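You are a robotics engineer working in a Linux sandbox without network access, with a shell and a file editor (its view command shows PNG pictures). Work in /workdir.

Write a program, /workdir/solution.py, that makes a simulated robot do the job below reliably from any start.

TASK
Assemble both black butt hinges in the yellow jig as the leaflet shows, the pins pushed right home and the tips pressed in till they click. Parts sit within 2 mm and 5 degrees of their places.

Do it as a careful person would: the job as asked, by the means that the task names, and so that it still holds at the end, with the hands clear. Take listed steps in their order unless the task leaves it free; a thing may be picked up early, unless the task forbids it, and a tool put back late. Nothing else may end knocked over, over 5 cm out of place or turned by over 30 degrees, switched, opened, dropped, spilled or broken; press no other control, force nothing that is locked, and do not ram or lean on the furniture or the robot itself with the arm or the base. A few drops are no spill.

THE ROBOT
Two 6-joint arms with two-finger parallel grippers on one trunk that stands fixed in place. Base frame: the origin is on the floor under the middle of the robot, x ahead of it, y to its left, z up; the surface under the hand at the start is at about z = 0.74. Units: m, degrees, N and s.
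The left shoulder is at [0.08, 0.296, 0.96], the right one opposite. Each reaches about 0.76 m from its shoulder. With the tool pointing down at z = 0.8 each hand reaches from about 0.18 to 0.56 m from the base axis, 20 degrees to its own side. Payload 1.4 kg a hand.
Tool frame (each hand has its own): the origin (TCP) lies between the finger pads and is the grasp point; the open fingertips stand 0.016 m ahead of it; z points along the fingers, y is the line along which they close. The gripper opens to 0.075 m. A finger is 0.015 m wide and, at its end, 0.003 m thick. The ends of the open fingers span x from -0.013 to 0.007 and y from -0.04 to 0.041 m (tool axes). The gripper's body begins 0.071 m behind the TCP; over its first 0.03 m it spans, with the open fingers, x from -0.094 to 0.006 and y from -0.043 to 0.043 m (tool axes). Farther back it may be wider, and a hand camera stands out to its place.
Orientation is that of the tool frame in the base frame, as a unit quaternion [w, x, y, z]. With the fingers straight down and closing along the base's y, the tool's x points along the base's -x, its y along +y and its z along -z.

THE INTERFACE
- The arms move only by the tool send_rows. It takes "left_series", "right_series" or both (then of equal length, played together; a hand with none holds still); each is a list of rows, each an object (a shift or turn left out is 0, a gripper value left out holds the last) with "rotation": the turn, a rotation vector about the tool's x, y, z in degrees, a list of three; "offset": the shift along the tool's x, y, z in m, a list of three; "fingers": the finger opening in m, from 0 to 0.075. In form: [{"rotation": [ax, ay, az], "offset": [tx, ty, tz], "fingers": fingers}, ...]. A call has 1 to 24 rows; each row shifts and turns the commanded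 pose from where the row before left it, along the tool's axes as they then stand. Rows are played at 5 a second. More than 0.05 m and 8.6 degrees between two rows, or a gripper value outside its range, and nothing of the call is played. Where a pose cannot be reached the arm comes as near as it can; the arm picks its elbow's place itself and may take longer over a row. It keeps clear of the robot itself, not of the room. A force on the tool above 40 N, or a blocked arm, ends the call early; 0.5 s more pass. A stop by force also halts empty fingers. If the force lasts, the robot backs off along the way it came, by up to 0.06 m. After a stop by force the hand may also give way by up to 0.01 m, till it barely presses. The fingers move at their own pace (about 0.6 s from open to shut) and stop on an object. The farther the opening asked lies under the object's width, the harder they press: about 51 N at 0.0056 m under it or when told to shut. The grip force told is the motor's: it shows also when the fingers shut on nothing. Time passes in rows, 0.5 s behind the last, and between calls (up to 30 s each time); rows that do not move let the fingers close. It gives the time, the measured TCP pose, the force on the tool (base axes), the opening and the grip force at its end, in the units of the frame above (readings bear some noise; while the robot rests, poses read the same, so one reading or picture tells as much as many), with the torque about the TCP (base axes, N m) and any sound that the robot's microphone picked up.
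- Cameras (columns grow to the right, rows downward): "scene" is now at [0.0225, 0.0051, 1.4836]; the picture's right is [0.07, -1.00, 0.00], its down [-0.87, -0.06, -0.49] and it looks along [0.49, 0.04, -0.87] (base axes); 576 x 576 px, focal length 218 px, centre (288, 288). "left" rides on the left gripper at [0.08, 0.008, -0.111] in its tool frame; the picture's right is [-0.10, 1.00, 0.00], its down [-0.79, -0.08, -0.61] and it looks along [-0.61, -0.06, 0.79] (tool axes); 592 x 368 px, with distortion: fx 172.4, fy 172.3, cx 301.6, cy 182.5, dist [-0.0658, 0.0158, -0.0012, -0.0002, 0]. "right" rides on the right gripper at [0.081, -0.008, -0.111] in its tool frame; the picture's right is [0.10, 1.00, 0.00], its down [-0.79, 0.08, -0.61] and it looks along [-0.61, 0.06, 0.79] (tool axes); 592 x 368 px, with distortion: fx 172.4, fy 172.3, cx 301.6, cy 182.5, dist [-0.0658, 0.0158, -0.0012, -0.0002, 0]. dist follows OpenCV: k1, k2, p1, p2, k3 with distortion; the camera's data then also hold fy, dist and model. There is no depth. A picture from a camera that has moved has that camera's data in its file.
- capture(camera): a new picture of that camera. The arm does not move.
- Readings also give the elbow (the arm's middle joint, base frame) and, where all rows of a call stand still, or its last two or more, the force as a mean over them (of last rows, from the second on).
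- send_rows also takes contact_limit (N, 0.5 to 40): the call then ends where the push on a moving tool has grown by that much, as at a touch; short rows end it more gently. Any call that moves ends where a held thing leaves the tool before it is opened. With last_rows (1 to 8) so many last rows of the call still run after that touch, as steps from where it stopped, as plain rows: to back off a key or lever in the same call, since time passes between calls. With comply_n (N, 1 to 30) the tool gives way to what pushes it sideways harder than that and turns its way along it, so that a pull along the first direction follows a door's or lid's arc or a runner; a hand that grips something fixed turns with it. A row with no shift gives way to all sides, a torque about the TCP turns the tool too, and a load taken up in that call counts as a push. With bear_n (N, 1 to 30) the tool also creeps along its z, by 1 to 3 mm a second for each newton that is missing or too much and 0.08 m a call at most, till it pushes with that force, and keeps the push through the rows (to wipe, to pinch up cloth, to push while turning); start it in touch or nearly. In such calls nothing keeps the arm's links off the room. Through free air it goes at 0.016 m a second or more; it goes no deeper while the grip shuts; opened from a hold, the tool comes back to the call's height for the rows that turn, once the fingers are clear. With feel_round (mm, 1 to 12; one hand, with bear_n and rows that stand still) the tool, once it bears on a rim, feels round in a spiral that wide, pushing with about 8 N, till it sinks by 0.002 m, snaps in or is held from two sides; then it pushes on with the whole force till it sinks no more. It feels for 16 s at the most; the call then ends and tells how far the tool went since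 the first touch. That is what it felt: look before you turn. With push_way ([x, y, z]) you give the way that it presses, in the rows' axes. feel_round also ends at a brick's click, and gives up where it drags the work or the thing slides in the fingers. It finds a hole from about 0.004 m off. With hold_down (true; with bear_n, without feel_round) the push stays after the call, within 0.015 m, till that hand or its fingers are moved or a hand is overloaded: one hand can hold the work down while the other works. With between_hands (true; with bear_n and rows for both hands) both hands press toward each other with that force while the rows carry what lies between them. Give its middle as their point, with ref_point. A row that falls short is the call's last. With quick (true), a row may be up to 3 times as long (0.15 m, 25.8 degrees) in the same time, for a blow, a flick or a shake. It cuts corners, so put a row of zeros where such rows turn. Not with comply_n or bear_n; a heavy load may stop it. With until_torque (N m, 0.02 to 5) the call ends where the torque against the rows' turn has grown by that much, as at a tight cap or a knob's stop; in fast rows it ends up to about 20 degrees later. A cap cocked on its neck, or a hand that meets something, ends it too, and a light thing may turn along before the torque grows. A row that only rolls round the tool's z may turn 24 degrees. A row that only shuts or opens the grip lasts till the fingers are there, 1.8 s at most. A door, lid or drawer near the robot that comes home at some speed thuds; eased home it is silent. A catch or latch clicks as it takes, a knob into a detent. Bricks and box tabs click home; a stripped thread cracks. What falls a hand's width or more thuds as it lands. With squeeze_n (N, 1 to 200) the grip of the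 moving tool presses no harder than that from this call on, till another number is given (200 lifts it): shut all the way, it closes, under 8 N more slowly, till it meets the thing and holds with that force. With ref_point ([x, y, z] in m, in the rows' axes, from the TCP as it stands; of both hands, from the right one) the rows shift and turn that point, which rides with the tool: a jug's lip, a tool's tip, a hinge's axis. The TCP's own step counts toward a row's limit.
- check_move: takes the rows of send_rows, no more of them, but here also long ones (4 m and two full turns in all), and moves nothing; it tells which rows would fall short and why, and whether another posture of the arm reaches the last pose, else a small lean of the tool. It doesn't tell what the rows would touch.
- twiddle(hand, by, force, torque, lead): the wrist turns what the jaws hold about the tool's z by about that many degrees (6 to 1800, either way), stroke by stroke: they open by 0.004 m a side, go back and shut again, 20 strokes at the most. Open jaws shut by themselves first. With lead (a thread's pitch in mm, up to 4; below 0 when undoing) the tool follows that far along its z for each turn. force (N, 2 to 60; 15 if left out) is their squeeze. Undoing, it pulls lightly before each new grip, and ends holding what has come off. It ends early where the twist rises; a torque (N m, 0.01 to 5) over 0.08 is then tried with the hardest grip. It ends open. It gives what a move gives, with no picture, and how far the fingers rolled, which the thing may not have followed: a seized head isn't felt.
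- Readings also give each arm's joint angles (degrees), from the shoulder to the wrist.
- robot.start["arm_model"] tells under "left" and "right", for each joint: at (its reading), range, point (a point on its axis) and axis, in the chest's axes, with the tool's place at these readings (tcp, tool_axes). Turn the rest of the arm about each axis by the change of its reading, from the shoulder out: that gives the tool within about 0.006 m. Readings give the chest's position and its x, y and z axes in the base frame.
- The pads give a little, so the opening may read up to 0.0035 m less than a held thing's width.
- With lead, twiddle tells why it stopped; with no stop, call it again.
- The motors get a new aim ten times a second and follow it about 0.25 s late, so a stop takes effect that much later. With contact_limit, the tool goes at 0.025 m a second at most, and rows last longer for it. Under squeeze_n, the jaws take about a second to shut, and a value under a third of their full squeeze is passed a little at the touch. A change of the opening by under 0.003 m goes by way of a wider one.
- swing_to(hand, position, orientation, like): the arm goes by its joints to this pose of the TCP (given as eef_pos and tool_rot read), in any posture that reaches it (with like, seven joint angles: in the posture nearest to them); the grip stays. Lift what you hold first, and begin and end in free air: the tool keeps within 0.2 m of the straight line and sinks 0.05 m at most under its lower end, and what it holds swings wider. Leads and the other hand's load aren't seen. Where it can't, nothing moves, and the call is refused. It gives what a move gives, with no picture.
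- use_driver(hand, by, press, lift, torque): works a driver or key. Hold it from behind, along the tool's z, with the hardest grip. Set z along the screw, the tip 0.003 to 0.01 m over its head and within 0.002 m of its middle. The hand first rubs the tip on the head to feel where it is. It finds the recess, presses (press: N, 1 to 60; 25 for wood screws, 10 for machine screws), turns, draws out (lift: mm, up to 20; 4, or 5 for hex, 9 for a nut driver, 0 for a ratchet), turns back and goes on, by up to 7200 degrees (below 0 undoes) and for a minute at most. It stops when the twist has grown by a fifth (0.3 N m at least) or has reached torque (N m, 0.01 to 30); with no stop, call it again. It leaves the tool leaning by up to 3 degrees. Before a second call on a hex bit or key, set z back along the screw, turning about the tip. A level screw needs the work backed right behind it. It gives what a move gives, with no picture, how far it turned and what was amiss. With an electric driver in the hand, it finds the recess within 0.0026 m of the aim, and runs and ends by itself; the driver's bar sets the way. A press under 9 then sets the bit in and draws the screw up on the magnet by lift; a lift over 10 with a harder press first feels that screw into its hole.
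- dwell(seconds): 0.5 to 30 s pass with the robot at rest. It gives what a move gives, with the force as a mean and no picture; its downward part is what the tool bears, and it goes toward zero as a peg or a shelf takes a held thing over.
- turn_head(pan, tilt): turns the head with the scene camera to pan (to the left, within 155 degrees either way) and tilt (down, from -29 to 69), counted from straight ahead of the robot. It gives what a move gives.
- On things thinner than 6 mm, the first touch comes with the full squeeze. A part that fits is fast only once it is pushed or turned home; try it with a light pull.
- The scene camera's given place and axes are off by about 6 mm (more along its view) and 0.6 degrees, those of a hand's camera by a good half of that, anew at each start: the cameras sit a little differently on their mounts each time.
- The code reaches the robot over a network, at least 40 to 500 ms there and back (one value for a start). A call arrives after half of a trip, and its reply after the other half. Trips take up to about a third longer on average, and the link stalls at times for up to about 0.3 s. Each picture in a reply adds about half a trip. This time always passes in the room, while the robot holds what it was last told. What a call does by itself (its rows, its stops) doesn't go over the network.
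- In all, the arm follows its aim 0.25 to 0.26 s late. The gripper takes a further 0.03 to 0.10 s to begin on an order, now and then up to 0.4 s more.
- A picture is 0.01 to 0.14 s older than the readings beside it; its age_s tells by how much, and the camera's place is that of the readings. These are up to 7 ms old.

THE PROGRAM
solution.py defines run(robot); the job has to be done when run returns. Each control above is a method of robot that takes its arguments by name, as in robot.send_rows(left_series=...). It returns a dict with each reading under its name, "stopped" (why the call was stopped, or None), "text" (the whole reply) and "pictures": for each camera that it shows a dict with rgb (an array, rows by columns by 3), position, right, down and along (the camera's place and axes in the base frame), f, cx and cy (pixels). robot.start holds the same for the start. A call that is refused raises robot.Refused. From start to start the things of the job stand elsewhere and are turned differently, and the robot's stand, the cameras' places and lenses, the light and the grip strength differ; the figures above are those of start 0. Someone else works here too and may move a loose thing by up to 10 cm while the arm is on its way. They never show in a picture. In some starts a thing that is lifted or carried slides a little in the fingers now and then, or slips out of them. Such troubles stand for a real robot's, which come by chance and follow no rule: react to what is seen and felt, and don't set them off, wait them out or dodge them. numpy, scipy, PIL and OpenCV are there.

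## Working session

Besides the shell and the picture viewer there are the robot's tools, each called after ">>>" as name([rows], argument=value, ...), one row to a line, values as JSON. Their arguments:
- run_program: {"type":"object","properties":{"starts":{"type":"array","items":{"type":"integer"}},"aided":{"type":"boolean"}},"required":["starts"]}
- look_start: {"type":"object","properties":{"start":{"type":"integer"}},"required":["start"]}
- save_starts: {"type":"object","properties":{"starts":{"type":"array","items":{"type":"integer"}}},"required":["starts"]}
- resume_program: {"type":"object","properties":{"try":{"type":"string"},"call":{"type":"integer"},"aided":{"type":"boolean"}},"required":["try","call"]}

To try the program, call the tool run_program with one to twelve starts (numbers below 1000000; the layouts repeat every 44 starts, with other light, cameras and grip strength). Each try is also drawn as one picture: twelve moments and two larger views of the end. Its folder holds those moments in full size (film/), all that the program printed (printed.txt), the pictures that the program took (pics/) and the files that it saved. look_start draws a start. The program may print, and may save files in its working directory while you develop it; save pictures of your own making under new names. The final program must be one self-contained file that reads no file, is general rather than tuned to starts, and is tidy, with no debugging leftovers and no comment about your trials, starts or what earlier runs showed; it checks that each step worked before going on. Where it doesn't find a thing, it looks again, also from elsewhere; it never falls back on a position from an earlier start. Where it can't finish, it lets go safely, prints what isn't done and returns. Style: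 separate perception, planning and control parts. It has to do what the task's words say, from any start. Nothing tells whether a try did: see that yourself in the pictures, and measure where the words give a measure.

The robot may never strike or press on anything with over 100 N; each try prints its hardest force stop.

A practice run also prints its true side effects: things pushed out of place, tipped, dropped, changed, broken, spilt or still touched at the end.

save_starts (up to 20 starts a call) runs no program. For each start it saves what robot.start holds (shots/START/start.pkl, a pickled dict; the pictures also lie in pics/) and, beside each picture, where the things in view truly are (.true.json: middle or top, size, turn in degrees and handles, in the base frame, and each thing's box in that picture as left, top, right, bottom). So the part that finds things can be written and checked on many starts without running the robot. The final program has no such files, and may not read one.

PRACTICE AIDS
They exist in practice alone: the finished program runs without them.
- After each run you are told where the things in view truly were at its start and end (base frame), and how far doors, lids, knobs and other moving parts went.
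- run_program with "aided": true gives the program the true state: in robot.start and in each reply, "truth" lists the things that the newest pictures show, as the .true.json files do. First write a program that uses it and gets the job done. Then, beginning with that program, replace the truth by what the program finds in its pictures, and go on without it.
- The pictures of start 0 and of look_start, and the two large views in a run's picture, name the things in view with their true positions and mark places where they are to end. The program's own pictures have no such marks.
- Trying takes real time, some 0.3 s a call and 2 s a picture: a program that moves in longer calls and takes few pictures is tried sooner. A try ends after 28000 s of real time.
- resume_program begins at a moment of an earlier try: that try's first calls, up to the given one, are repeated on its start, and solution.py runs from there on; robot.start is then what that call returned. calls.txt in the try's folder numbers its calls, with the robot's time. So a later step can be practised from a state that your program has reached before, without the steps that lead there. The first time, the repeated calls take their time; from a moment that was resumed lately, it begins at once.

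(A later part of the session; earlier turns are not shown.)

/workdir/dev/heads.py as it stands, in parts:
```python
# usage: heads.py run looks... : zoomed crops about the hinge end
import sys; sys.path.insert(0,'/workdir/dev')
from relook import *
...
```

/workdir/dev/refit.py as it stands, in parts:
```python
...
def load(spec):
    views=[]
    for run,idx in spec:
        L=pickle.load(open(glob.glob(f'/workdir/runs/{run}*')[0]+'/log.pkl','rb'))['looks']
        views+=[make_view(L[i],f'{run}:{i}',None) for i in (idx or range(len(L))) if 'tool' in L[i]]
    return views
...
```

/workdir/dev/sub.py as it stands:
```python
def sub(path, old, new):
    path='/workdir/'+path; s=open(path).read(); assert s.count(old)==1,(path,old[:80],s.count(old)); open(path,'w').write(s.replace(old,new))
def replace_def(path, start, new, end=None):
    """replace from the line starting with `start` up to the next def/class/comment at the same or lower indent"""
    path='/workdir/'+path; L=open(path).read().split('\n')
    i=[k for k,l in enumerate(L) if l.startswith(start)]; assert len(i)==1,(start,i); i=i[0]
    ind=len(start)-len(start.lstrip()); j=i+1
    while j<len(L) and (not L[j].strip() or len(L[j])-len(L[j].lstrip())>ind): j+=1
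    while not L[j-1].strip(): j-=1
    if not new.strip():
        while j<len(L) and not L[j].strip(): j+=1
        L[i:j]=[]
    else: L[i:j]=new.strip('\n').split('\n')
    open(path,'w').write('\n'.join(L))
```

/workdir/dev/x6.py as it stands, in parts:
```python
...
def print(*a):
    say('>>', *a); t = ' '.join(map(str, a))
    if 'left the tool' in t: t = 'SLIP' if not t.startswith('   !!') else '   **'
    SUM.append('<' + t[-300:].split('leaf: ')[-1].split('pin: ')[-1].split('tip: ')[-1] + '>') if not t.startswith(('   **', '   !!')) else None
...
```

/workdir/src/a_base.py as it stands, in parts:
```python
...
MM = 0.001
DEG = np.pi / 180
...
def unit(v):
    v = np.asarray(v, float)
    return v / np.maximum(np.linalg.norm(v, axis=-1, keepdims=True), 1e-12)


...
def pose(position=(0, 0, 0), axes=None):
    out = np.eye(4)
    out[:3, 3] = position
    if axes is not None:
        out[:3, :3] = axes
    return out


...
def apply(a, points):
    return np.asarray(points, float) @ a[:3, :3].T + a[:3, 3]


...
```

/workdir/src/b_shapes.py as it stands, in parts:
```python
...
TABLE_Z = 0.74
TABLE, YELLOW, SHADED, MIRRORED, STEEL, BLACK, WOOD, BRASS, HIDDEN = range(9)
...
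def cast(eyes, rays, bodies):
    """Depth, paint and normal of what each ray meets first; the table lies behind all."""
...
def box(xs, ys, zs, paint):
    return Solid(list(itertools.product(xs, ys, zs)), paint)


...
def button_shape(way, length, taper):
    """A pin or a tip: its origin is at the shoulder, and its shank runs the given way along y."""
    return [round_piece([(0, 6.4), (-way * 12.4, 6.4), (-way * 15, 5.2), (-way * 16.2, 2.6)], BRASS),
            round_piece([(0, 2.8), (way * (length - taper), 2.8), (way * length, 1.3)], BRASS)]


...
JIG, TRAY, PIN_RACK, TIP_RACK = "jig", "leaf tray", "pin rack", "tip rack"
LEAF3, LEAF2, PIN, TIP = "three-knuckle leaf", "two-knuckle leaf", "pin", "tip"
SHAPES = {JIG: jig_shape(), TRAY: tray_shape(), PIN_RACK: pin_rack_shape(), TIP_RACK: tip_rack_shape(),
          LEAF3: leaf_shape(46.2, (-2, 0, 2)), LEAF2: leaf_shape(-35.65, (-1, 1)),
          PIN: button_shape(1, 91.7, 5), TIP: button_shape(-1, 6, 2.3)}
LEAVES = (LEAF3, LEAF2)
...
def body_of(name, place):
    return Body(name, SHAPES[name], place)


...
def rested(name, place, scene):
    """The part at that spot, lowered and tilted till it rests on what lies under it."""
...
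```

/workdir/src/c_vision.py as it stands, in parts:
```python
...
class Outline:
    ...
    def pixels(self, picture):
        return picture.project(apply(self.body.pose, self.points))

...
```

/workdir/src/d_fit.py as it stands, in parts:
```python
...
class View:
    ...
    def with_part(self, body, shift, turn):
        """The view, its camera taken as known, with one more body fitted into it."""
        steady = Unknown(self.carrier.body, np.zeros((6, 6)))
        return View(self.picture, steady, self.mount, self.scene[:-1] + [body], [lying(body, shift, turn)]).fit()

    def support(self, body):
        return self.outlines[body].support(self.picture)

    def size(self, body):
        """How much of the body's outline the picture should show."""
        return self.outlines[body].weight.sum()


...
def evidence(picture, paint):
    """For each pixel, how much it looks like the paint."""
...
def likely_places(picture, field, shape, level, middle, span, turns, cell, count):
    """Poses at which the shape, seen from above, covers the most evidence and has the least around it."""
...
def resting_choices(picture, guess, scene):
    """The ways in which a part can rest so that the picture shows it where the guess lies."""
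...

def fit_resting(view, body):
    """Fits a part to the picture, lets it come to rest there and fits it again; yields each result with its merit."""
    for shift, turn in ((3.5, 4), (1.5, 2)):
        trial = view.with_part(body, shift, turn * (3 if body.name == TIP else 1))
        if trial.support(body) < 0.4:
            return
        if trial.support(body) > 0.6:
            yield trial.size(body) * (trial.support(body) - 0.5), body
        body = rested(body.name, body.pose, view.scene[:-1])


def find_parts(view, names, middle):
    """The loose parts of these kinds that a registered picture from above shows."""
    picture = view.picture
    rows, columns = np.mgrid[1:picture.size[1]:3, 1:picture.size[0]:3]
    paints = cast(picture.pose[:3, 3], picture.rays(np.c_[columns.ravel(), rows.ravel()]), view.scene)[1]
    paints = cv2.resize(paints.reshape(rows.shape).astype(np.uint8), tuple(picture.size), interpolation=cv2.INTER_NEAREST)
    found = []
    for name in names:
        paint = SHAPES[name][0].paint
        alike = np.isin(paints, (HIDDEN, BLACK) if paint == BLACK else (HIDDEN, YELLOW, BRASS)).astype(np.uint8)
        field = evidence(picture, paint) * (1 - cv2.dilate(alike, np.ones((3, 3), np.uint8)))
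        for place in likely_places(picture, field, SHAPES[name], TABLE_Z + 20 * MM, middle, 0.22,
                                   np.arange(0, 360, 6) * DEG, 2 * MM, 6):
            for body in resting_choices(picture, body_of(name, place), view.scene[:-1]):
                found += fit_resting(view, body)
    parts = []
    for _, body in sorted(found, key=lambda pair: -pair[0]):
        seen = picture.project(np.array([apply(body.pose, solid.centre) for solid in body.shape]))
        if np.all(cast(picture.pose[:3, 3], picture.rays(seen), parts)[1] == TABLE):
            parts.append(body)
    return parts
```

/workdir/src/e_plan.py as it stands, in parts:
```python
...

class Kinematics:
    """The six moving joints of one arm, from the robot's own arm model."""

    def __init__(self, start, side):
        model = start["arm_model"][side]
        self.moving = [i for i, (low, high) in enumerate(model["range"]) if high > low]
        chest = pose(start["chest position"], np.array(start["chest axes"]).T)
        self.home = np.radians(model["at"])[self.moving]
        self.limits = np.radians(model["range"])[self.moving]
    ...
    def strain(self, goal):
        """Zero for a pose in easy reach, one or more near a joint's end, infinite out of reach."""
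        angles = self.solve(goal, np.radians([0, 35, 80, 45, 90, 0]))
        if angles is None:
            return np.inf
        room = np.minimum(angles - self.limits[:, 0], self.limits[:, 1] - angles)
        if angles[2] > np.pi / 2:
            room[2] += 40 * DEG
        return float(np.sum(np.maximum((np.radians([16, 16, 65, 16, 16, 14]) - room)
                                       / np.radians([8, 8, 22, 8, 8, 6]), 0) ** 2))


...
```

```bash
cd /workdir && cat dev/lib.py; cat dev/x6.py; head -c 9000 runs/018_start0/notes.txt
```

```text
import pickle, glob, os, sys, time, json
import numpy as np, cv2
PARTS=['a_base','b_shapes','c_vision','d_fit','e_plan','f_control','g_job']
def source(parts=None):
    return ''.join(open(f'/workdir/src/{p}.py').read() for p in (parts or PARTS) if os.path.exists(f'/workdir/src/{p}.py'))
def load_src(parts=None):
    src=source(parts); open('/tmp/_src.py','w').write(src)
    g={'__name__':'src'}; exec(compile(src,'/tmp/_src.py','exec'),g); return g
def overlay(pic,outs,sc=3,crop=None,found=True,rot=True):
    im=(255*(np.clip(pic.rgb,0,255)/255.)**0.75).astype(np.uint8)[:,:,::-1]
    outs=[o for o in outs if len(o.points)]
    pts=np.concatenate([o.pixels(pic) for o in outs]) if outs else np.zeros((0,2))
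    if crop is None:
        if len(pts): crop=(max(int(pts[:,0].min())-10,0),max(int(pts[:,1].min())-10,0),int(pts[:,0].max())+10,int(pts[:,1].max())+10)
        else: crop=(0,0,im.shape[1],im.shape[0])
    x0,y0,x1,y1=crop
    im=cv2.resize(np.ascontiguousarray(im[y0:y1,x0:x1]),None,fx=sc,fy=sc,interpolation=cv2.INTER_CUBIC)
    for o in outs:
        px=o.pixels(pic)
        for i,p in enumerate(px):
            P=(p-[x0,y0]+0.5)*sc-0.5; a=o.across[i][::-1]*[1,-1]*sc*0.6
            col=(0,255,255)
            if found and hasattr(o,'found'):
                m=abs(np.sum((o.found[i]-p)*o.across[i]))
                col=(0,0,255) if o.clear[i]<0.3 else ((0,255,0) if m<0.5 else ((255,255,0) if m<1 else (255,0,255)))
            cv2.line(im,tuple(((P-a)*16).astype(int)),tuple(((P+a)*16).astype(int)),col,1,cv2.LINE_AA,4)
    return np.ascontiguousarray(im[::-1,::-1]) if rot else im
def tile(ims,W=1500,out='/tmp/a.png'):
    rows=[];cur=[]
    for im in ims:
        if cur and sum(i.shape[1] for i in cur)+im.shape[1]>W: rows.append(cur);cur=[]
        cur.append(im[:,:W])
    rows.append(cur); R=[]
    for r in rows:
        h=max(i.shape[0] for i in r); c=np.zeros((h,W,3),np.uint8); x=0
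        for i in r: c[:i.shape[0],x:x+i.shape[1]]=i; x+=i.shape[1]
        R.append(c)
    cv2.imwrite(out,np.vstack(R))
def label(im,t):
    cv2.putText(im,str(t),(3,14),0,0.45,(0,0,0),3); cv2.putText(im,str(t),(3,14),0,0.45,(0,255,255),1); return im
U=np.array([1000]*3+[180/np.pi]*3)
np.set_printoptions(suppress=True,linewidth=200)
_run, _feed, _head_gap, _do_step, _push, _plan, _survey, _point, _for_part = run, Arm.feed, head_gap, do_step, Arm.push, plan_transfer, Bench.survey, with_point_seen, Hands.for_part
def feed(self, goal, way, till, slack, steer):
    n = self.robot.n; ok = _feed(self, goal, way, till, slack, steer)
    say(f'   feed {ok} c{n}-{self.robot.n} short {self.short(goal, way) / MM:.1f} till {till / MM:.1f} miss', fmt(twist_between(goal, self.tool) * U), 'F', fmt(self.force), 'lead', fmt(twist_between(self.reading, self.command) * U, 0))
    if not ok and self.short(goal, way) > till + 2.5 * MM: SUM.append(f'{self.short(goal, way) / MM:.0f}!')
    return ok
def push(self, force, point):
    before = self.tool; _push(self, force, point); say('   push F', fmt(self.force), 'moved', fmt(twist_between(before, self.tool) * U), self.reply.get('heard') or '')
    if self.reply.get('heard'): SUM.append(f'{self.reply["heard"]}{abs(self.force[1]):.0f}')
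def head_gap(*a):
    g = _head_gap(*a); say(f'   gap {g / MM:.2f}'); SUM.append(f'g{g / MM:.1f}'); return g
def with_point_seen(picture, pin, across):
    p = _point(picture, pin, across); say('   point', fmt((apply(p, PIN_LENGTH * Y) - apply(pin.pose, PIN_LENGTH * Y)) * 1000)); return p
def plan_transfer(kin, sides, part, seat, obstacles):
    t0 = time.process_time(); plan = _plan(kin, sides, part, seat, obstacles)
    if not plan: say('   no plan', sides); SUM.append('noplan'); return plan
    grip, arrival = plan; z = grip[:3, 2]; z2 = (inverse(seat) @ arrival @ grip)[:3, 2]
    t = f'(s{np.arcsin(abs(z[1])) / DEG:.0f} l{np.arctan2(z[0], -z[2]) / DEG:.0f}>{np.arctan2(z2[0], -z2[2]) / DEG:.0f})'
    say('   plan', t, sides, 'grip', fmt(grip[:3, 3] * 1000), f'strain {kin.strain(part.pose @ grip):.1f} {kin.strain(arrival @ grip):.1f} {time.process_time() - t0:.1f}s'); return plan
def survey(self, arm, name, point):
    t0 = time.process_time(); parts = _survey(self, arm, name, point)
    for b in parts: say('   see', b.name, fmt(b.centre() * 1000), 'yaw', round(heading(b.pose) / DEG, 1), 'tilt', round(np.arccos(min(b.pose[2, 2], 1)) / DEG, 1), self.in_slot(b), f'{time.process_time() - t0:.1f}s')
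    return parts
def for_part(self, name):
    checkpoint(self.bench, self); say(f'=== {name} c{self.left.robot.n} t={self.left.robot.t}'); SUM.append('|' + {LEAF3: '3', LEAF2: '2'}.get(name, name[0]))
    return _for_part(self, name)
_print = print
def say(*a): NOTES.append(' '.join(map(str, a)))
def print(*a):
    say('>>', *a); t = ' '.join(map(str, a))
    if 'left the tool' in t: t = 'SLIP' if not t.startswith('   !!') else '   **'
    SUM.append('<' + t[-300:].split('leaf: ')[-1].split('pin: ')[-1].split('tip: ')[-1] + '>') if not t.startswith(('   **', '   !!')) else None
Arm.feed, Arm.push, Bench.survey, Hands.for_part = feed, push, survey, for_part
@guarded
def _go(robot):
    if 'BLOB' in globals(): finish(*restore(robot, BLOB))
    else: _run(robot)
def run(robot):
    _go(robot); open('notes.txt', 'w').write('\n'.join(NOTES) + '\n'); _print(' '.join(SUM), f't={CALLS[-1][3].get("t")}')
def peek(bench, arm, hinge, label):
    say('--', label)
    try: head_is_home(bench, arm, hinge, TIP)
    except Trouble as t: say(t)
    say('   truth', [(t['name'][:9], t['centre'], t['tilt'], t['foot_top_z']) for t in arm.robot.truth or [] if abs(t['centre'][1] - 0.03) < 0.08 and t['centre'][0] > 0.46])
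@guarded
def _go(robot):
    bench, hands = restore(robot, BLOB); hinge = bench.hinges[0]; arm = hands.for_part(TIP)
    arrival = fetch(bench, arm, TIP, hinge.seat(TIP))
    insert_tip(bench, arm, hinge, arrival)
    peek(bench, arm, hinge, 'after release')
    try: push_home(bench, arm, hinge, TIP)
    except Trouble as t: say(t)
    peek(bench, arm, hinge, 'after push')
=== three-knuckle leaf c5 t=3.4
L0 c7 survey l surprise[-11.0 -15.4 -0.3 -0.2 0.7 -1.7] sup 1.00/219 0.1s
   see three-knuckle leaf [482.1 246.3 761.2] yaw 0.7 tilt 0.0 True 1.8s
   see three-knuckle leaf [480.7 379.8 761.2] yaw 0.6 tilt 0.0 True 1.8s
   plan (s10 l12>12) [1] grip [-2.5 2.6 11.6] strain 0.0 0.0 0.5s
L1 c9 take l surprise[0.4 -3.5 0.7 0.7 -0.4 -0.2] sup 0.98/278 0.95/82 moved[0.3 -0.7 -0.0 0.0 -0.0 -0.2] 0.2s
L2 c12 take l surprise[0.1 -1.0 0.5 0.1 -0.2 -0.2] sup 0.99/266 0.95/93 moved[-0.1 0.3 -0.0 0.0 0.0 -0.1] 0.2s
L3 c17 take l surprise[0.0 -0.3 0.1 -0.1 -0.3 -0.1] sup 0.99/263 0.95/97 moved[-0.2 0.0 -0.0 0.0 0.0 -0.1] 0.3s
L4 c24 take l surprise[-0.3 1.1 -0.6 -0.1 -0.0 0.1] sup 0.99/193 0.99/90 slid[-0.1 -1.3 -0.2 0.5 0.1 0.0] 0.2s
L5 c27 approaches l surprise[9.9 7.6 -2.9 0.9 0.2 -0.4] sup 0.81/725 0.91/88 slid[0.1 -0.2 -0.2 -0.1 -0.1 0.0] injig[12.8 9.1 28.7 0.7 -0.4 -0.3] 0.7s
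L6 c32 approaches l surprise[1.1 1.7 0.8 -0.0 -0.2 0.0] sup 0.78/660 0.94/91 slid[-0.0 0.1 0.1 0.1 0.0 -0.0] injig[-0.2 1.3 21.3 0.1 -0.3 0.0] 0.5s
L7 c36 approaches l surprise[0.6 0.4 0.1 0.1 0.0 0.0] sup 0.79/684 0.93/81 slid[0.1 -0.0 -0.0 -0.1 0.2 0.1] injig[-0.5 0.4 14.8 0.1 0.5 -0.0] 0.5s
   feed True c36-40 short 0.2 till 0.5 miss [-0.7 -0.5 0.2 -0.0 0.2 -0.1] F [0.1 0.5 -0.4] lead [4 -2 3 -0 -1 0]
L8 c45 check_leaves l surprise[0.1 -1.1 -0.1 0.0 -0.2 -0.2] sup 0.73/1013 0.95/98 moved[-0.7 -0.1 0.0 0.3 -1.0 -0.4] injig[-0.7 -0.1 0.0 0.3 -1.0 -0.4] 0.8s
=== two-knuckle leaf c45 t=50.5
L9 c48 survey l surprise[-1.3 -2.5 -0.1 -0.1 0.1 -0.3] sup 0.99/164 0.1s
   see two-knuckle leaf [402.9 379.3 761.1] yaw 0.5 tilt 0.0 True 2.2s
   see two-knuckle leaf [404.2 245.5 761.1] yaw 0.5 tilt 0.0 True 2.2s
   plan (s10 l4>8) [1] grip [-1.0 20.8 13.9] strain 0.0 0.0 0.5s
L10 c50 take l surprise[-0.2 -0.0 -0.0 -0.4 -0.2 0.2] sup 0.98/299 0.97/58 moved[-0.2 -0.1 0.0 -0.0 0.0 0.0] 0.2s
L11 c53 take l surprise[0.3 0.5 0.3 0.1 -0.1 0.1] sup 0.99/294 0.94/60 moved[-0.1 0.2 -0.0 0.0 0.0 -0.1] 0.2s
L12 c57 take l surprise[0.0 -0.8 -0.5 -0.2 -0.1 -0.1] sup 0.98/278 0.84/64 moved[0.0 -0.0 0.0 0.0 0.0 0.0] 0.3s
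L13 c63 take l surprise[-0.0 -0.0 0.1 0.1 0.0 0.1] sup 1.00/302 1.00/48 slid[-0.0 0.3 -0.1 0.3 0.2 -0.2] 0.3s
L14 c65 approaches l surprise[0.8 0.6 1.1 0.2 -0.1 -0.0] sup 0.81/695 1.00/32 slid[-0.0 -0.0 0.1 0.2 0.1 0.0] injig[0.3 1.5 33.8 0.3 -4.5 0.0] 0.6s
L15 c67 approaches l surprise[0.6 0.9 0.5 0.1 -0.1 0.3] sup 0.83/716 1.00/39 slid[0.0 0.1 -0.0 -0.0 0.1 0.1] injig[0.8 0.6 24.1 0.6 -3.8 0.1] 0.6s
L16 c72 approaches l surprise[-0.1 -0.0 -0.0 0.1 -0.1 -0.1] sup 0.84/735 0.98/33 slid[0.0 -0.1 0.0 0.1 -0.4 -0.0] injig[-0.1 -0.7 18.7 0.3 -4.2 -0.2] 0.6s
   feed False c77-81 short 10.6 till 0.5 miss [1.0 -1.1 10.6 -0.3 -0.3 0.2] F [0.5 -1.3 3.2] lead [1 -1 -5 -0 -0 -0]
L17 c86 approaches l surprise[-0.7 -1.0 -0.3 0.1 0.1 -0.1] sup 0.83/729 0.98/42 slid[0.0 0.1 -0.0 0.0 0.3 0.1] injig[-0.5 -1.0 21.2 0.1 -3.7 -0.2] 0.6s
L18 c88 approaches l surprise[0.1 0.1 -0.3 0.1 0.1 -0.0] sup 0.83/731 0.99/41 slid[0.0 -0.0 0.0 -0.0 0.1 0.0] injig[-1.2 -0.5 19.6 -0.2 -4.0 -0.2] 0.6s
   feed True c92-97 short 0.3 till 0.5 miss [0.3 0.0 0.3 0.0 -0.1 -0.1] F [0.1 -0.5 1.3] lead [1 -0 -4 -0 -0 -0]
L19 c103 check_leaves l surprise[0.6 1.0 -0.4 -0.0 0.1 0.1] sup 0.70/935 0.67/81 0.37/30 moved[0.8 -0.5 -0.4 0.1 -0.5 -0.4] moved[0.7 -0.0 0.0 0.3 3.0 0.1] injig[0.1 -0.6 -0.4 0.1 -0.5 -0.4] injig[0.7 -0.0 0.0 0.3 3.0 0.1] 0.7s
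L20 c106 check_leaves l surprise[-0.6 -1.9 0.5 0.0 0.1 -0.2] sup 0.71/890 0.62/49 moved[0.0 -0.1 0.1 0.4 3.0 0.1] injig[0.7 -0.1 0.1 0.4 3.0 0.1] 0.7s
=== pin c106 t=116.6
L21 c110 survey r surprise[-1.9 -11.8 0.7 0.0 0.5 1.2] sup 0.89/93 0.1s
   see pin [476.4 -330.5 764.1] yaw -0.1 tilt 0.0 True 1.6s
   see pin [428.6 -330.4 764.1] yaw 0.1 tilt 0.0 True 1.6s
   plan (s25 l-8>-0) [-1] grip [1.1 -12.6 7.9] strain 0.0 0.0 0.6s
L22 c112 take r surprise[2.1 -2.3 -0.3 0.3 0.0 0.7] sup 0.96/101 0.89/17 moved[-0.0 -0.8 -0.0 0.0 0.0 1.1] 0.1s
L23 c115 take r surprise[-0.2 0.7 0.4 0.1 -0.2 0.0] sup 0.92/95 0.84/15 moved[0.0 -0.0 -0.0 -0.0 -0.0 -0.4] 0.1s
L24 c118 take r surprise[-0.1 -2.0 -0.1 -0.1 0.0 -0.2] sup 0.87/93 0.99/15 moved[-0.0 -0.0 -0.0 -0.0 -0.0 -0.3] 0.1s
L25 c127 take r surprise[-0.1 -0.3 -0.3 0.1 -0.1 -0.1] sup 0.93/99 1.00/6 slid[0.1 0.5 0.6 0.1 0.0 0.0] 0.1s
L26 c131 approaches r surprise[-6.6 -1.2 -0.3 -0.7 0.7 0.2] sup 0.85/236 0.89/5 slid[0.0 -0.1 0.1 0.4 0.0 -0.0] injig[-6.1 -153.8 31.0 -0.4 -7.4 0.1] 0.3s
   point [0.0 0.0 0.0]
L27 c134 approaches r surprise[-0.5 -0.7 0.2 -0.1 0.0 0.1] sup 0.83/199 0.84/7 slid[0.1 0.0 0.2 0.2 0.0 -0.1] injig[-0.9 -150.9 -1.1 0.0 -7.6 0.0] 0.3s
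   point [-0.0 -0.0 -0.4]
L28 c138 approaches r surprise[-0.7 0.4 0.5 -0.3 0.1 0.1] sup 0.83/222 0.61/8 slid[-0.0 -0.1 0.6 2.8 0.0 0.0] injig[-0.9 -144.4 1.1 2.6 -7.9 -0.1] 0.7s
   point [-0.0 0.1 -5.2]
   feed True c140-143 short 82.3 till 83.0 miss [0.4 -82.3 0.3 0.1 -0.1 0.1] F [-1.2 0.5 0.4] lead [1 3 -0 0 -0 -0]
   feed True c144-155 short 6.8 till 9.0 miss [1.8 -6.8 1.2 0.2 -0.1 -0.0] F [-0.6 -1.1 0.1] lead [-1 1 -3 -0 0 -0]
L29 c161 push_home r surprise[-1.7 -0.2 -1.6 -0.0 0.1 -0.3] sup 0.84/462 0.3s
   feed False c164-173 short -2.2 till -3.0 miss [0.2 2.2 -0.4 -0.8 0.1 -0.5] F [1.2 -3.2 1.9] lead [-2 13 -1 2 -1 1]
   push F [-0.9 -6.3 2.1] moved [-0.2 1.0 0.5 0.1 -0.1 0.2] 
   push F [2.9 -6.2 0.3] moved [0.2 1.1 0.9 0.2 -0.1 0.3] 
L30 c184 head_is_home r surprise[-2.4 -2.7 -1.1 -0.2 0.2 0.1] sup 0.67/641 0.87/55 moved[0.4 1.0 -0.0 -0.0 0.0 0.0] injig[0.5 0.6 -0.0 -0.0 0.0 0.0] 0.6s
   gap 1.00
L31 c188 push_home r surprise[0.1 -1.4 -0.7 0.1 -0.1 -0.3] sup 0.84/496 0.3s
   feed False c193-199 short 0.2 till -3.0 miss [-0.1 -0.2 0.3 -0.8 0.3 -0.6] F [1.7 -2.0 0.9] lead [-2 10 -2 1 -0 1]
   push F [3.8 -3.1 1.7] moved [0.4 1.3 0.8 0.3 -0.1 0.2] 
   push F [-0.8 -8.3 2.5] moved [-0.6 1.2 -0.5 0.1 0.0 0.2] 
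   push F [-3.5 -12.4 1.3] moved [-0.2 0.9 -0.1 0.3 -0.1 0.1] 
   push F [2.0 -13.5 2.1] moved [0.1 1.5 1.2 0.2 -0.2 0.0] 
L32 c211 head_is_home r surprise[-1.6 1.7 -0.9 0.0 0.0 0.2] sup 0.67/664 0.89/54 moved[0.0 -0.3 -0.0 0.0 0.0 0.0] injig[0.5 0.3 -0.0 -0.0 0.0 0.0] 0.7s
   gap 0.75
=== tip c211 t=237.9
L33 c217 survey l surprise[-2.3 -3.5 -0.1 -0.1 -0.6 -0.0] sup 0.98/147 0.1s
   see tip [303.3 279.9 763.4] yaw -4.0 tilt 0.0 True 1.2s
   plan (s30 l0>0) [1] grip [0.0 16.6 7.8] strain 0.0 0.0 0.5s
L34 c219 take l surprise[3.8 -0.1 0.2 0.1 -0.7 1.1] sup 0.98/77 1.00/12 moved[4.0 3.6 -0.0 -0.0 0.0 2.4] 0.1s
L35 c221 take l surprise[0.5 0.3 0.9 -0.0 -0.2 0.2] sup 0.94/55 0.95/12 moved[-0.1 0.3 -0.0 -0.0 -0.0 0.2] 0.1s
L36 c224 take l surprise[0.6 1.1 -0.3 0.1 -0.2 0.5] sup 0.90/54 0.76/12 moved[-0.1 -0.5 0.0 0.0 -0.0 0.2] 0.2s
L37 c228 take l surprise[0.8 -0.3 0.3 0.1 -0.2 0.2] sup 0.99/72 1.00/7 slid[0.0 -0.3 0.0 0.7 -0.0 0.0] 0.2s
L38 c231 approaches l surprise[2.2 4.2 -0.0 0.3 -0.1 -0.2] sup 0.88/492 1.00/7 slid[0.0 0.0 -0.1 -0.0 0.0 -0.0] injig[5.7 72.4 33.4 0.0 -0.6 -0.3] 0.4s
L39 c233 approaches l surprise[0.5 0.5 0.3 0.2 0.0 -0.1] sup 0.91/461 0.44/6 slid[-0.0 0.1 0.0 -0.2 0.0 -0.0] injig[0.2 66.3 0.6 0.0 -0.2 -0.3] 1.3s
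>> far hinge, tip: the tip has shifted in the fingers
L40 c238 put_down l surprise[2.2 0.6 0.3 -0.1 -0.2 0.8] sup 0.90/139 1.00/7 slid[0.0 -0.2 -0.0 0.4 0.0 0.0] 0.2s
L41 c248 put_down l surprise[0.1 -0.5 -0.2 -0.1 -0.1 -0.1] sup 0.91/139 1.00/5 slid[0.0 -0.1 -0.1 0.3 0.0 0.0] 0.2s
   feed False c254-258 short 9.6 till 0.5 miss [1.2 -0.1 9.6 -1.1 0.1 0.8] F [-3.0 6.3 27.3] lead [-11 -1 -26 2 1 -2]
>>    !! call 259 stopped: stopped in row 1 (left hand): the force on the tool passed its limit at 40 N (the readings are from after the stop); the commanded pose is now the measured one
>> putting back: the left arm stopped in row 1 (left hand): the force on the tool passed its limit at 40 N (the readings are from after the stop); the commanded pose is now the measured one
=== tip c261 t=295.5
L42 c264 survey l surprise[0.7 -0.3 0.4 -0.1 -0.3 0.2] sup 0.98/151 0.2s
   see tip [300.4 227.1 758.9] yaw -130.2 tilt 50.1 True 1.5s
   no plan [1]
   plan (s0 l-12>-0) [1, -1] grip [1.5 8.2 6.8] strain 1.3 0.0 4.4s
>> far hinge, tip: something is in the left hand's way
=== tip c272 t=319.0
L43 c277 survey l surprise[2.1 5.4 0.5 0.2 -0.1 0.1] sup 0.81/171 0.3s
   see tip [302.3 233.7 764.3] yaw -67.1 tilt 50.1 True 1.4s
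>> tip: something is in the left hand's way
>> tip: something is in the left hand's way
>> tip: something is in the left hand's way
>> tip: something is in the left hand's way
>> tip: something is in the left hand's way
L44 c303 survey l surprise[-0.5 -1.6 -0.1 0.2 -0.2 -0.0] sup 0.99/113 0.1s
   see tip [306.5 220.1 753.8] yaw 3.0 tilt 0.0 True 1.2s
   see tip [291.5 228.8 753.8] yaw -161.7 tilt 0.0 False 1.2s
   no plan [1]
   no plan [1, -1]
>> tip: no grip reaches the one at [0.292 0.229 0.754]
   no plan [1]
   no plan [1, -1]
>> tip: no grip reaches the one at [0.306 0.22  0.754]
>> tip: something is in the left hand's wa
```

View /workdir/start0/pics/000_scene.png

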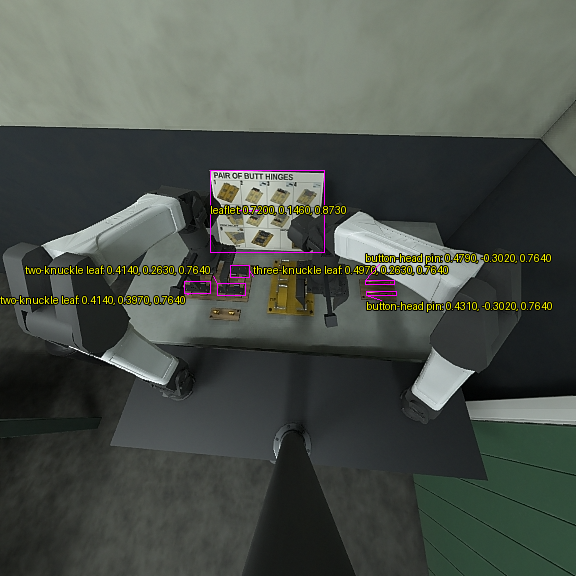

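```bash
cd /workdir && cp -r src /tmp/src_before && cat > /tmp/ed1.py <<'EOF'
import sys; sys.path.insert(0,'/workdir/dev')
from sub import *
# ---- shapes
sub('src/b_shapes.py','''LEAF3, LEAF2, PIN, TIP = "three-knuckle leaf", "two-knuckle leaf", "pin", "tip"
''','''LEAF3, LEAF2, PIN, TIP = "three-knuckle leaf", "two-knuckle leaf", "pin", "tip"
SHADE = "shade under the knuckles"
''')
sub('src/b_shapes.py','''TIP: button_shape(-1, 6, 2.3)}''','''TIP: button_shape(-1, 6, 2.3),
          SHADE: [box((-9, 9), (-50, 50), (-6.6, -6.3), HIDDEN)]}''')
# ---- search
replace_def('src/d_fit.py','def fit_resting(','''
def fitted_merit(view, body, shift, turn):
    """Fits a part into a registered view, and tells how much the picture speaks for it; below zero, against it."""
    trial = view.with_part(body, shift, turn * (3 if body.name == TIP else 1))
    return trial.size(body) * (trial.support(body) - 0.5)
''')
replace_def('src/d_fit.py','def find_parts(','''
def candidate_parts(view, names, middle, expected):
    """The (merit, part) pairs that may explain a picture from above; the expected parts are favoured."""
    picture, scene = view.picture, view.scene[:-1]
    rows, columns = np.mgrid[1:picture.size[1]:3, 1:picture.size[0]:3]
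    paints = cast(picture.pose[:3, 3], picture.rays(np.c_[columns.ravel(), rows.ravel()]), view.scene)[1]
    paints = paints.reshape(rows.shape).astype(np.uint8)
    paints = cv2.resize(paints, tuple(picture.size), interpolation=cv2.INTER_NEAREST)
    found = [(2 * fitted_merit(view, body, 2, 1.5), body) for body in expected]
    for name in names:
        paint = SHAPES[name][0].paint
        alike = np.isin(paints, (HIDDEN, BLACK) if paint == BLACK else (HIDDEN, YELLOW, BRASS)).astype(np.uint8)
        field = evidence(picture, paint) * (1 - cv2.dilate(alike, np.ones((3, 3), np.uint8)))
        for place in likely_places(picture, field, SHAPES[name], TABLE_Z + 20 * MM, middle, 0.22,
                                   np.arange(0, 360, 6) * DEG, 2 * MM, 6):
            for body in resting_choices(picture, body_of(name, place), scene):
                found.append((fitted_merit(view, body, 3.5, 4), body))
                body = rested(name, body.pose, scene)
                found.append((fitted_merit(view, body, 1.5, 2), body))
    return [(merit, body) for merit, body in found if merit > 0.4]


def best_parts(picture, candidates):
    """The best of the candidates, without those that would cover the same pixels."""
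    parts = []
    for merit, body in sorted(candidates, key=lambda pair: -pair[0]):
        points = [solid.centre + 0.7 * (corner - solid.centre) for solid in body.shape for corner in solid.corners]
        rays = unit(apply(body.pose, points) - picture.pose[:3, 3])
        if merit > 0 and np.mean(cast(picture.pose[:3, 3], rays, parts)[1] != TABLE) < 0.12:
            parts.append(body)
    return parts
''')
# ---- planning
sub('src/e_plan.py','''        if angles[2] > np.pi / 2:
            room[2] += 40 * DEG
        return float(np.sum(np.maximum((np.radians([16, 16, 65, 16, 16, 14]) - room)
                                       / np.radians([8, 8, 22, 8, 8, 6]), 0) ** 2))''',
'''        room[2] = angles[2] - self.limits[2, 0]
        lacking = np.r_[np.radians([16, 16, 65, 16, 16, 14]) - room, angles[2] - FOLDED_ELBOW]
        return float(np.sum(np.maximum(lacking / np.radians([8, 8, 22, 8, 8, 6, 4]), 0) ** 2))''')
sub('src/e_plan.py','''class Kinematics:''','''FOLDED_ELBOW = 146 * DEG     # bent much more, the arm meets the robot's trunk


class Kinematics:''')
EOF
python3 /tmp/ed1.py; python3 - <<'EOF'
import pickle
s=pickle.load(open('/workdir/shots/0/start.pkl','rb')); print(s['arm_model']['left']['range'])
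EOF
sed -n 1,400p runs/018_start1/notes.txt | cut -c1-210 | head -90
```

```text
[[-148.0, 173.0], [-88.0, 118.0], [0.0, 0.0], [2.0, 175.0], [-88.0, 88.0], [2.0, 178.0], [-118.0, 118.0]]
=== three-knuckle leaf c5 t=3.6
L0 c7 survey l surprise[4.3 1.6 -0.7 0.2 0.5 -1.6] sup 0.96/188 0.1s
   see three-knuckle leaf [496.1 296.9 761.2] yaw 0.5 tilt 0.0 True 2.0s
   see three-knuckle leaf [497.4 163.5 761.2] yaw 0.6 tilt 0.0 True 2.0s
   plan (s20 l20>20) [1] grip [-4.0 3.7 10.9] strain 0.0 0.1 0.7s
L1 c9 take l surprise[0.8 1.4 0.5 0.3 -0.2 -0.1] sup 0.99/262 0.89/92 moved[0.2 -0.9 -0.0 0.0 -0.0 -0.3] 0.2s
L2 c12 take l surprise[-0.1 -0.9 0.7 -0.0 -0.2 -0.1] sup 0.99/250 0.86/102 moved[0.1 -0.1 -0.0 0.0 -0.0 0.1] 0.3s
L3 c15 take l surprise[0.6 0.9 0.3 0.0 0.1 0.0] sup 0.99/238 0.75/100 moved[0.1 -0.3 -0.0 0.0 -0.0 -0.1] 0.2s
L4 c23 take l surprise[-0.7 -2.0 -0.3 0.1 0.2 -0.3] sup 0.98/177 0.93/97 slid[-0.0 1.6 -0.1 0.1 0.2 0.2] 0.2s
L5 c29 approaches l surprise[3.2 -2.4 -3.0 0.6 0.4 -0.3] sup 0.82/951 0.88/99 slid[0.1 -0.2 -0.2 -0.4 0.0 -0.1] injig[1.8 -2.8 24.9 0.3 0.4 -0.4] 0.8s
L6 c32 approaches l surprise[-0.4 -0.2 0.2 0.0 -0.0 -0.1] sup 0.81/942 0.93/95 slid[0.0 0.2 0.2 0.0 0.2 0.0] injig[-1.5 -0.3 21.8 0.0 -0.0 0.1] 0.5s
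L7 c37 approaches l surprise[-0.8 -0.7 0.7 0.0 -0.0 -0.0] sup 0.82/961 0.90/95 slid[0.0 0.0 -0.0 0.0 -0.0 0.0] injig[-1.9 -0.5 16.6 0.1 0.1 -0.2] 0.7s
   feed True c38-43 short -0.7 till 0.5 miss [0.1 0.3 -0.7 -0.1 -0.0 0.2] F [-1.4 0.1 0.6] lead [6 -3 5 -1 -1 -0]
L8 c49 check_leaves l surprise[0.3 -0.1 0.2 -0.2 -0.1 -0.1] sup 0.83/843 0.84/78 moved[-1.4 -0.6 -0.8 -0.3 -0.5 -0.2] injig[-1.4 -0.6 -0.8 -0.3 -0.5 -0.2] 0.8s
=== two-knuckle leaf c49 t=60.6
L9 c51 survey l surprise[0.2 -0.1 -0.0 0.1 0.0 -0.0] sup 0.94/191 0.1s
   see two-knuckle leaf [419.2 296.4 761.1] yaw 0.6 tilt 0.0 True 1.6s
   see two-knuckle leaf [420.4 162.4 761.1] yaw 0.2 tilt 0.0 True 1.6s
   plan (s25 l4>12) [1] grip [-1.0 23.0 14.1] strain 0.0 0.1 0.6s
L10 c53 take l surprise[0.3 -0.2 1.3 0.1 -0.2 0.1] sup 0.98/286 0.83/61 moved[-1.1 -1.6 -0.0 0.0 0.0 0.3] 0.2s
L11 c56 take l surprise[0.3 1.0 -0.2 -0.2 0.0 0.0] sup 0.99/283 0.74/57 moved[0.0 0.3 -0.0 0.0 0.0 0.2] 0.2s
L12 c58 take l surprise[0.6 1.3 0.2 -0.0 -0.2 0.2] sup 0.97/280 0.77/55 moved[-0.1 -0.0 -0.0 0.0 0.0 -0.1] 0.3s
L13 c63 take l surprise[-0.1 -0.3 -0.3 0.1 0.0 -0.1] sup 0.98/214 0.92/36 slid[0.1 0.8 -0.3 0.1 0.3 0.2] 0.2s
L14 c66 approaches l surprise[0.5 -0.2 1.2 -0.1 -0.2 -0.1] sup 0.87/823 1.00/29 slid[-0.1 0.6 0.5 0.3 -0.4 0.2] injig[-1.0 3.0 36.2 0.2 -8.6 0.0] 0.6s
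L15 c71 approaches l surprise[0.4 0.1 -0.0 0.2 -0.1 0.1] sup 0.86/865 0.94/35 slid[-0.1 0.2 0.1 -0.1 0.2 -0.1] injig[-1.1 0.4 24.6 0.3 -7.9 -0.1] 0.5s
L16 c74 approaches l surprise[-1.1 -0.9 -0.5 0.1 0.1 -0.1] sup 0.87/896 1.00/33 slid[0.1 0.1 -0.0 0.0 0.0 0.1] injig[-1.3 -0.9 20.6 -0.0 -7.9 0.1] 0.5s
   feed False c77-82 short 7.7 till 0.5 miss [0.4 -1.3 7.7 -0.5 -0.2 -0.0] F [-1.0 1.2 3.6] lead [2 -0 -9 0 -0 -0]
L17 c89 approaches l surprise[0.1 0.1 -0.1 0.0 -0.0 -0.1] sup 0.87/865 1.00/33 slid[-0.1 0.4 0.1 0.2 0.4 0.1] injig[-3.1 1.1 23.2 0.5 -7.4 -0.1] 0.6s
L18 c92 approaches l surprise[-0.6 -0.7 -0.5 -0.0 0.1 -0.1] sup 0.87/886 1.00/34 slid[0.0 -0.3 -0.1 0.0 -0.4 -0.2] injig[-1.3 -0.6 22.3 -0.0 -8.4 -0.2] 0.5s
   feed False c96-102 short 8.0 till 0.5 miss [2.0 -1.5 8.0 -0.5 -0.6 0.1] F [-0.7 -0.2 5.3] lead [-0 2 -13 1 1 0]
>> far hinge, two-knuckle leaf: something is in the left hand's way
L19 c112 put_down l surprise[-0.3 -0.7 -0.1 -0.1 -0.0 -0.3] sup 0.92/263 0.98/45 slid[-0.0 -0.1 -0.2 0.4 -0.1 -0.1] 0.2s
L20 c117 put_down l surprise[0.1 -0.6 -0.4 0.3 -0.1 0.3] sup 0.97/267 0.92/45 slid[0.0 0.0 -0.1 -0.1 0.4 -0.1] 0.2s
   feed True c120-123 short 0.3 till 0.5 miss [0.3 -0.7 0.3 0.0 0.2 0.0] F [1.2 0.0 1.6] lead [2 -0 -2 -0 -0 -0]
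=== two-knuckle leaf c128 t=154.2
L21 c130 survey l surprise[-0.5 -1.4 -0.5 -0.1 0.0 -0.2] sup 0.94/185 0.1s
   see two-knuckle leaf [420.6 160.3 761.1] yaw 0.6 tilt 0.0 True 2.1s
   plan (s25 l4>12) [1] grip [-1.0 23.0 14.1] strain 0.0 0.1 0.7s
L22 c133 take l surprise[0.3 0.8 0.4 -0.0 0.0 0.1] sup 0.99/285 0.83/60 moved[-1.0 -1.8 -0.0 0.0 0.0 0.3] 0.2s
L23 c135 take l surprise[0.7 0.6 0.3 -0.1 -0.1 0.1] sup 0.99/282 0.78/57 moved[-0.0 -0.1 -0.0 0.0 0.0 -0.1] 0.2s
L24 c139 take l surprise[-0.0 0.2 0.3 -0.2 0.0 0.0] sup 0.99/273 0.74/56 moved[0.1 0.5 -0.0 0.0 0.0 0.1] 0.2s
L25 c146 take l surprise[-0.3 -0.3 -0.3 0.0 0.0 -0.1] sup 0.97/213 0.96/36 slid[-0.2 2.0 -0.3 -0.7 0.9 -0.4] 0.2s
L26 c148 approaches l surprise[-0.1 -0.1 0.3 0.0 0.0 -0.0] sup 0.87/849 1.00/35 slid[-0.1 0.4 0.2 0.6 2.5 0.3] injig[1.7 2.6 35.5 0.4 -6.3 0.3] 0.5s
L27 c152 approaches l surprise[0.3 0.2 -1.1 0.3 -0.1 0.0] sup 0.86/899 1.00/33 slid[0.0 0.2 0.1 -0.1 0.2 0.0] injig[-0.6 0.5 23.6 -0.0 -7.9 0.3] 0.5s
L28 c154 approaches l surprise[0.2 0.1 0.8 -0.2 0.0 0.2] sup 0.85/898 1.00/30 slid[0.0 -0.1 -0.0 -0.1 0.1 -0.1] injig[-0.4 0.3 23.6 0.1 -8.0 -0.1] 0.5s
   feed False c158-163 short 8.1 till 0.5 miss [1.8 -2.6 8.1 -0.4 -0.5 0.0] F [-0.1 0.5 2.8] lead [-1 -1 -5 -0 0 -0]
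L29 c167 approaches l surprise[-0.9 -0.7 -0.6 0.1 0.1 -0.2] sup 0.86/887 0.91/34 slid[-0.1 0.3 0.1 0.1 0.4 -0.0] injig[-3.6 0.5 23.6 0.4 -7.4 -0.4] 0.6s
L30 c173 approaches l surprise[-0.2 -0.3 0.2 -0.0 -0.1 -0.0] sup 0.85/916 1.00/31 slid[0.2 -0.2 -0.2 -0.2 0.5 -0.1] injig[-0.8 -0.9 21.2 -0.5 -7.7 -0.0] 0.7s
   feed False c177-182 short 7.5 till 0.5 miss [0.8 0.1 7.5 -0.2 -0.3 0.1] F [-1.4 1.4 1.2] lead [3 -3 -3 -0 -0 -0]
L31 c187 approaches l surprise[0.6 0.4 -0.4 -0.1 -0.0 -0.0] sup 0.86/900 1.00/31 slid[0.0 0.1 0.1 0.0 0.0 0.0] injig[-0.1 0.1 25.9 -0.2 -8.4 -0.1] 0.6s
L32 c192 approaches l surprise[-0.7 -0.2 0.7 0.1 0.1 -0.0] sup 0.86/899 1.00/33 slid[-0.0 0.3 0.2 0.1 -0.1 0.1] injig[-1.7 1.3 21.5 0.2 -8.0 0.2] 0.6s
   feed True c192-199 short 0.2 till 0.5 miss [0.8 -0.1 0.2 -0.1 -0.3 -0.1] F [0.8 0.1 3.2] lead [2 -2 -4 -1 -0 0]
L33 c206 check_leaves l surprise[-0.5 -0.9 0.3 0.0 -0.0 -0.0] sup 0.82/710 0.65/60 0.64/45 moved[0.5 -0.7 -0.3 1.3 -0.6 -0.5] moved[-0.0 -0.4 -0.2 0.6 3.3 -0.1] injig[-0.7 -1.0 -0.3 1.3 -0.6 -0.5] injig[-0.0 -0
L34 c209 check_leaves l surprise[-1.0 -1.9 -0.4 0.1 0.1 -0.3] sup 0.78/794 0.62/41 moved[0.1 -0.3 -0.3 0.5 3.2 -0.4] injig[0.0 -0.5 -0.3 0.5 3.2 -0.4] 0.7s
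=== pin c209 t=246.3
L35 c213 survey r surprise[5.9 -8.4 0.0 1.7 -0.3 1.7] sup 0.95/130 0.1s
   see pin [486.9 -429.7 764.1] yaw 0.9 tilt 0.0 True 1.6s
   see pin [439.1 -430.1 764.1] yaw 1.5 tilt 0.0 True 1.6s
   plan (s10 l-16>0) [-1] grip [2.1 -11.4 7.5] strain 0.9 0.0 0.8s
L36 c215 take r surprise[6.7 -3.6 1.1 1.3 0.5 -0.1] sup 0.96/89 0.80/30 moved[0.3 -0.8 -0.0 0.0 0.0 -0.0] 0.2s
L37 c219 take r surprise[-0.9 -3.1 -1.0 0.3 0.0 -0.1] sup 0.96/87 0.89/29 moved[-0.1 0.0 -0.0 -0.0 0.0 -0.2] 0.1s
L38 c222 take r surprise[0.5 -0.3 0.6 0.2 0.1 -0.2] sup 0.97/84 0.91/30 moved[-0.0 0.2 -0.0 0.0 0.0 0.2] 0.1s
>>    !! call 227 stopped: stopped in row 1 (right hand): the held thing left the tool; the commanded pose is now the measured one
>> far hinge, pin: the right arm stopped in row 1 (right hand): the held thing left the tool; the commanded pose is now the measured one
=== pin c229 t=276.8
L39 c231 survey r surprise[-3.4 -0.9 0.9 0.5 -0.7 -0.0] sup 0.69/117 0.1s
   see pin [484.5 -417.5 766.3] yaw -1.1 tilt 3.6 True 1.3s
L40 c233 survey r surprise[-3.9 0.3 5.0 -0.1 0.0 0.2] sup 0.72/84 0.1s
L41 c235 survey r surprise[2.2 3.3 0.7 0.2 -0.1 0.2] sup 0.95/113 0.1s
   see pin [424.3 -432.4 752.6] yaw 3.0 tilt 2.7 True 1.1s
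   see pin [495.7 -415.3 752.0] yaw -1.0 tilt 3.6 True 1.1s
   see pin [489.9 -399.1 766.5] yaw -177.3 tilt 2.5 False 1.1s
   plan (s30 l0>-0) [-1] grip [0.0 -13.1 7.8] strain 0.0 0.0 0.5s
L42 c237 take r surprise[0.9 -2.5 -1.9 0.5 0.1 0.4] sup 0.96/78 0.61/6 moved[-0.2 1.5 -1.1 -1.5 -0.0 -0.9] 0.1s
L43 c239 take r surprise[0.2 -0.9 0.2 0.1 0.2 -0.2] sup 0.95/68 0.63/6 moved[-0.0 0.2 -0.0 -0.0 -0.0 0.1] 0.1s
L44 c244 take r surprise[0.3 1.2 -0.4 0.1 -0.0 0.1] sup 0.93/71 0.55/8 moved[-0.1 0.8 -0.0 -0.0 -0.0 0.1] 0.1s
>> far hinge, pin: something is in the right hand's way
>>    !! call 252 stopped: stopped in row 5 (right hand): the force on the tool passed its limit at 42 N (the readings are from after the stop); the commanded pose is now the measured one
>> putting back: the right arm stopped in row 5 (right hand): the force on the tool passed its limit at 42 N (the readings are from after the stop); the commanded pose is now the measured one
   feed False c252-256 short 34.1 till 20.0 miss [-0.1 0.5 34.1 -0.0 0.0 0.1] F [-1.3 -0.8 6.1] lead [0 -1 -19 0 -0 -0]
=== pin c259 t=318.9
L45 c263 survey r surprise[0.2 1.5 -1.5 -0.0 0.2 0.4] sup 0.84/140 0.1s
   see pin [492.4 -433.3 752.7] yaw -0.5 tilt 2.7 True 1.4s
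   see pin [424.4 -434.3 751.2] yaw 3.1 tilt 4.7 True 1.4s
   plan (s10 l-8>4) [-1] grip [1.7 -10.0 12.2] strain 0.2 0.0 3.3s
L46 c265 take r surprise[-0.2 0.4 0.2 0.1 0.1 -0.3] sup 0.90/47 0.52/29 moved[-3.8 -1.9 -0.6 0.8 0.2 3.3] 0.1s
L47 c267 take r surprise[-0.3 1.4 -0.3 -0.1 0.1 -0.0] sup 0.91/50 0.49/29 moved[-1.1 0.5 0.3 -0.2 -0.0 0.0] 0.1s
L48 c269 take r surprise[0.6 0.2 0.2 0.0 0.0 0.3] sup 0.92/44 0.48/24 moved[-1.4 0.4 0.4 -0.4 -0.0 -0.8] 0.1s
L49 c275 take r surprise[-0.5 -0.7 -0.3 0.0 -0.0 -0.1] sup 0.92/40 0.55/25 slid[-0.3 -0.8 -0.5 -0.0 0.0 0.2] 0.3s
L50 c278 approaches r surprise[-0.9 1.9 -1.2 -0.8 0.8 -0.7] sup 0.85/161 0.41/23 slid[-0.2 0.1 3.0 2.5 -0.0 -0.0] injig[-3.5 -151.7 28.3 1.2 -11.1 -0.9] 0.7s
```

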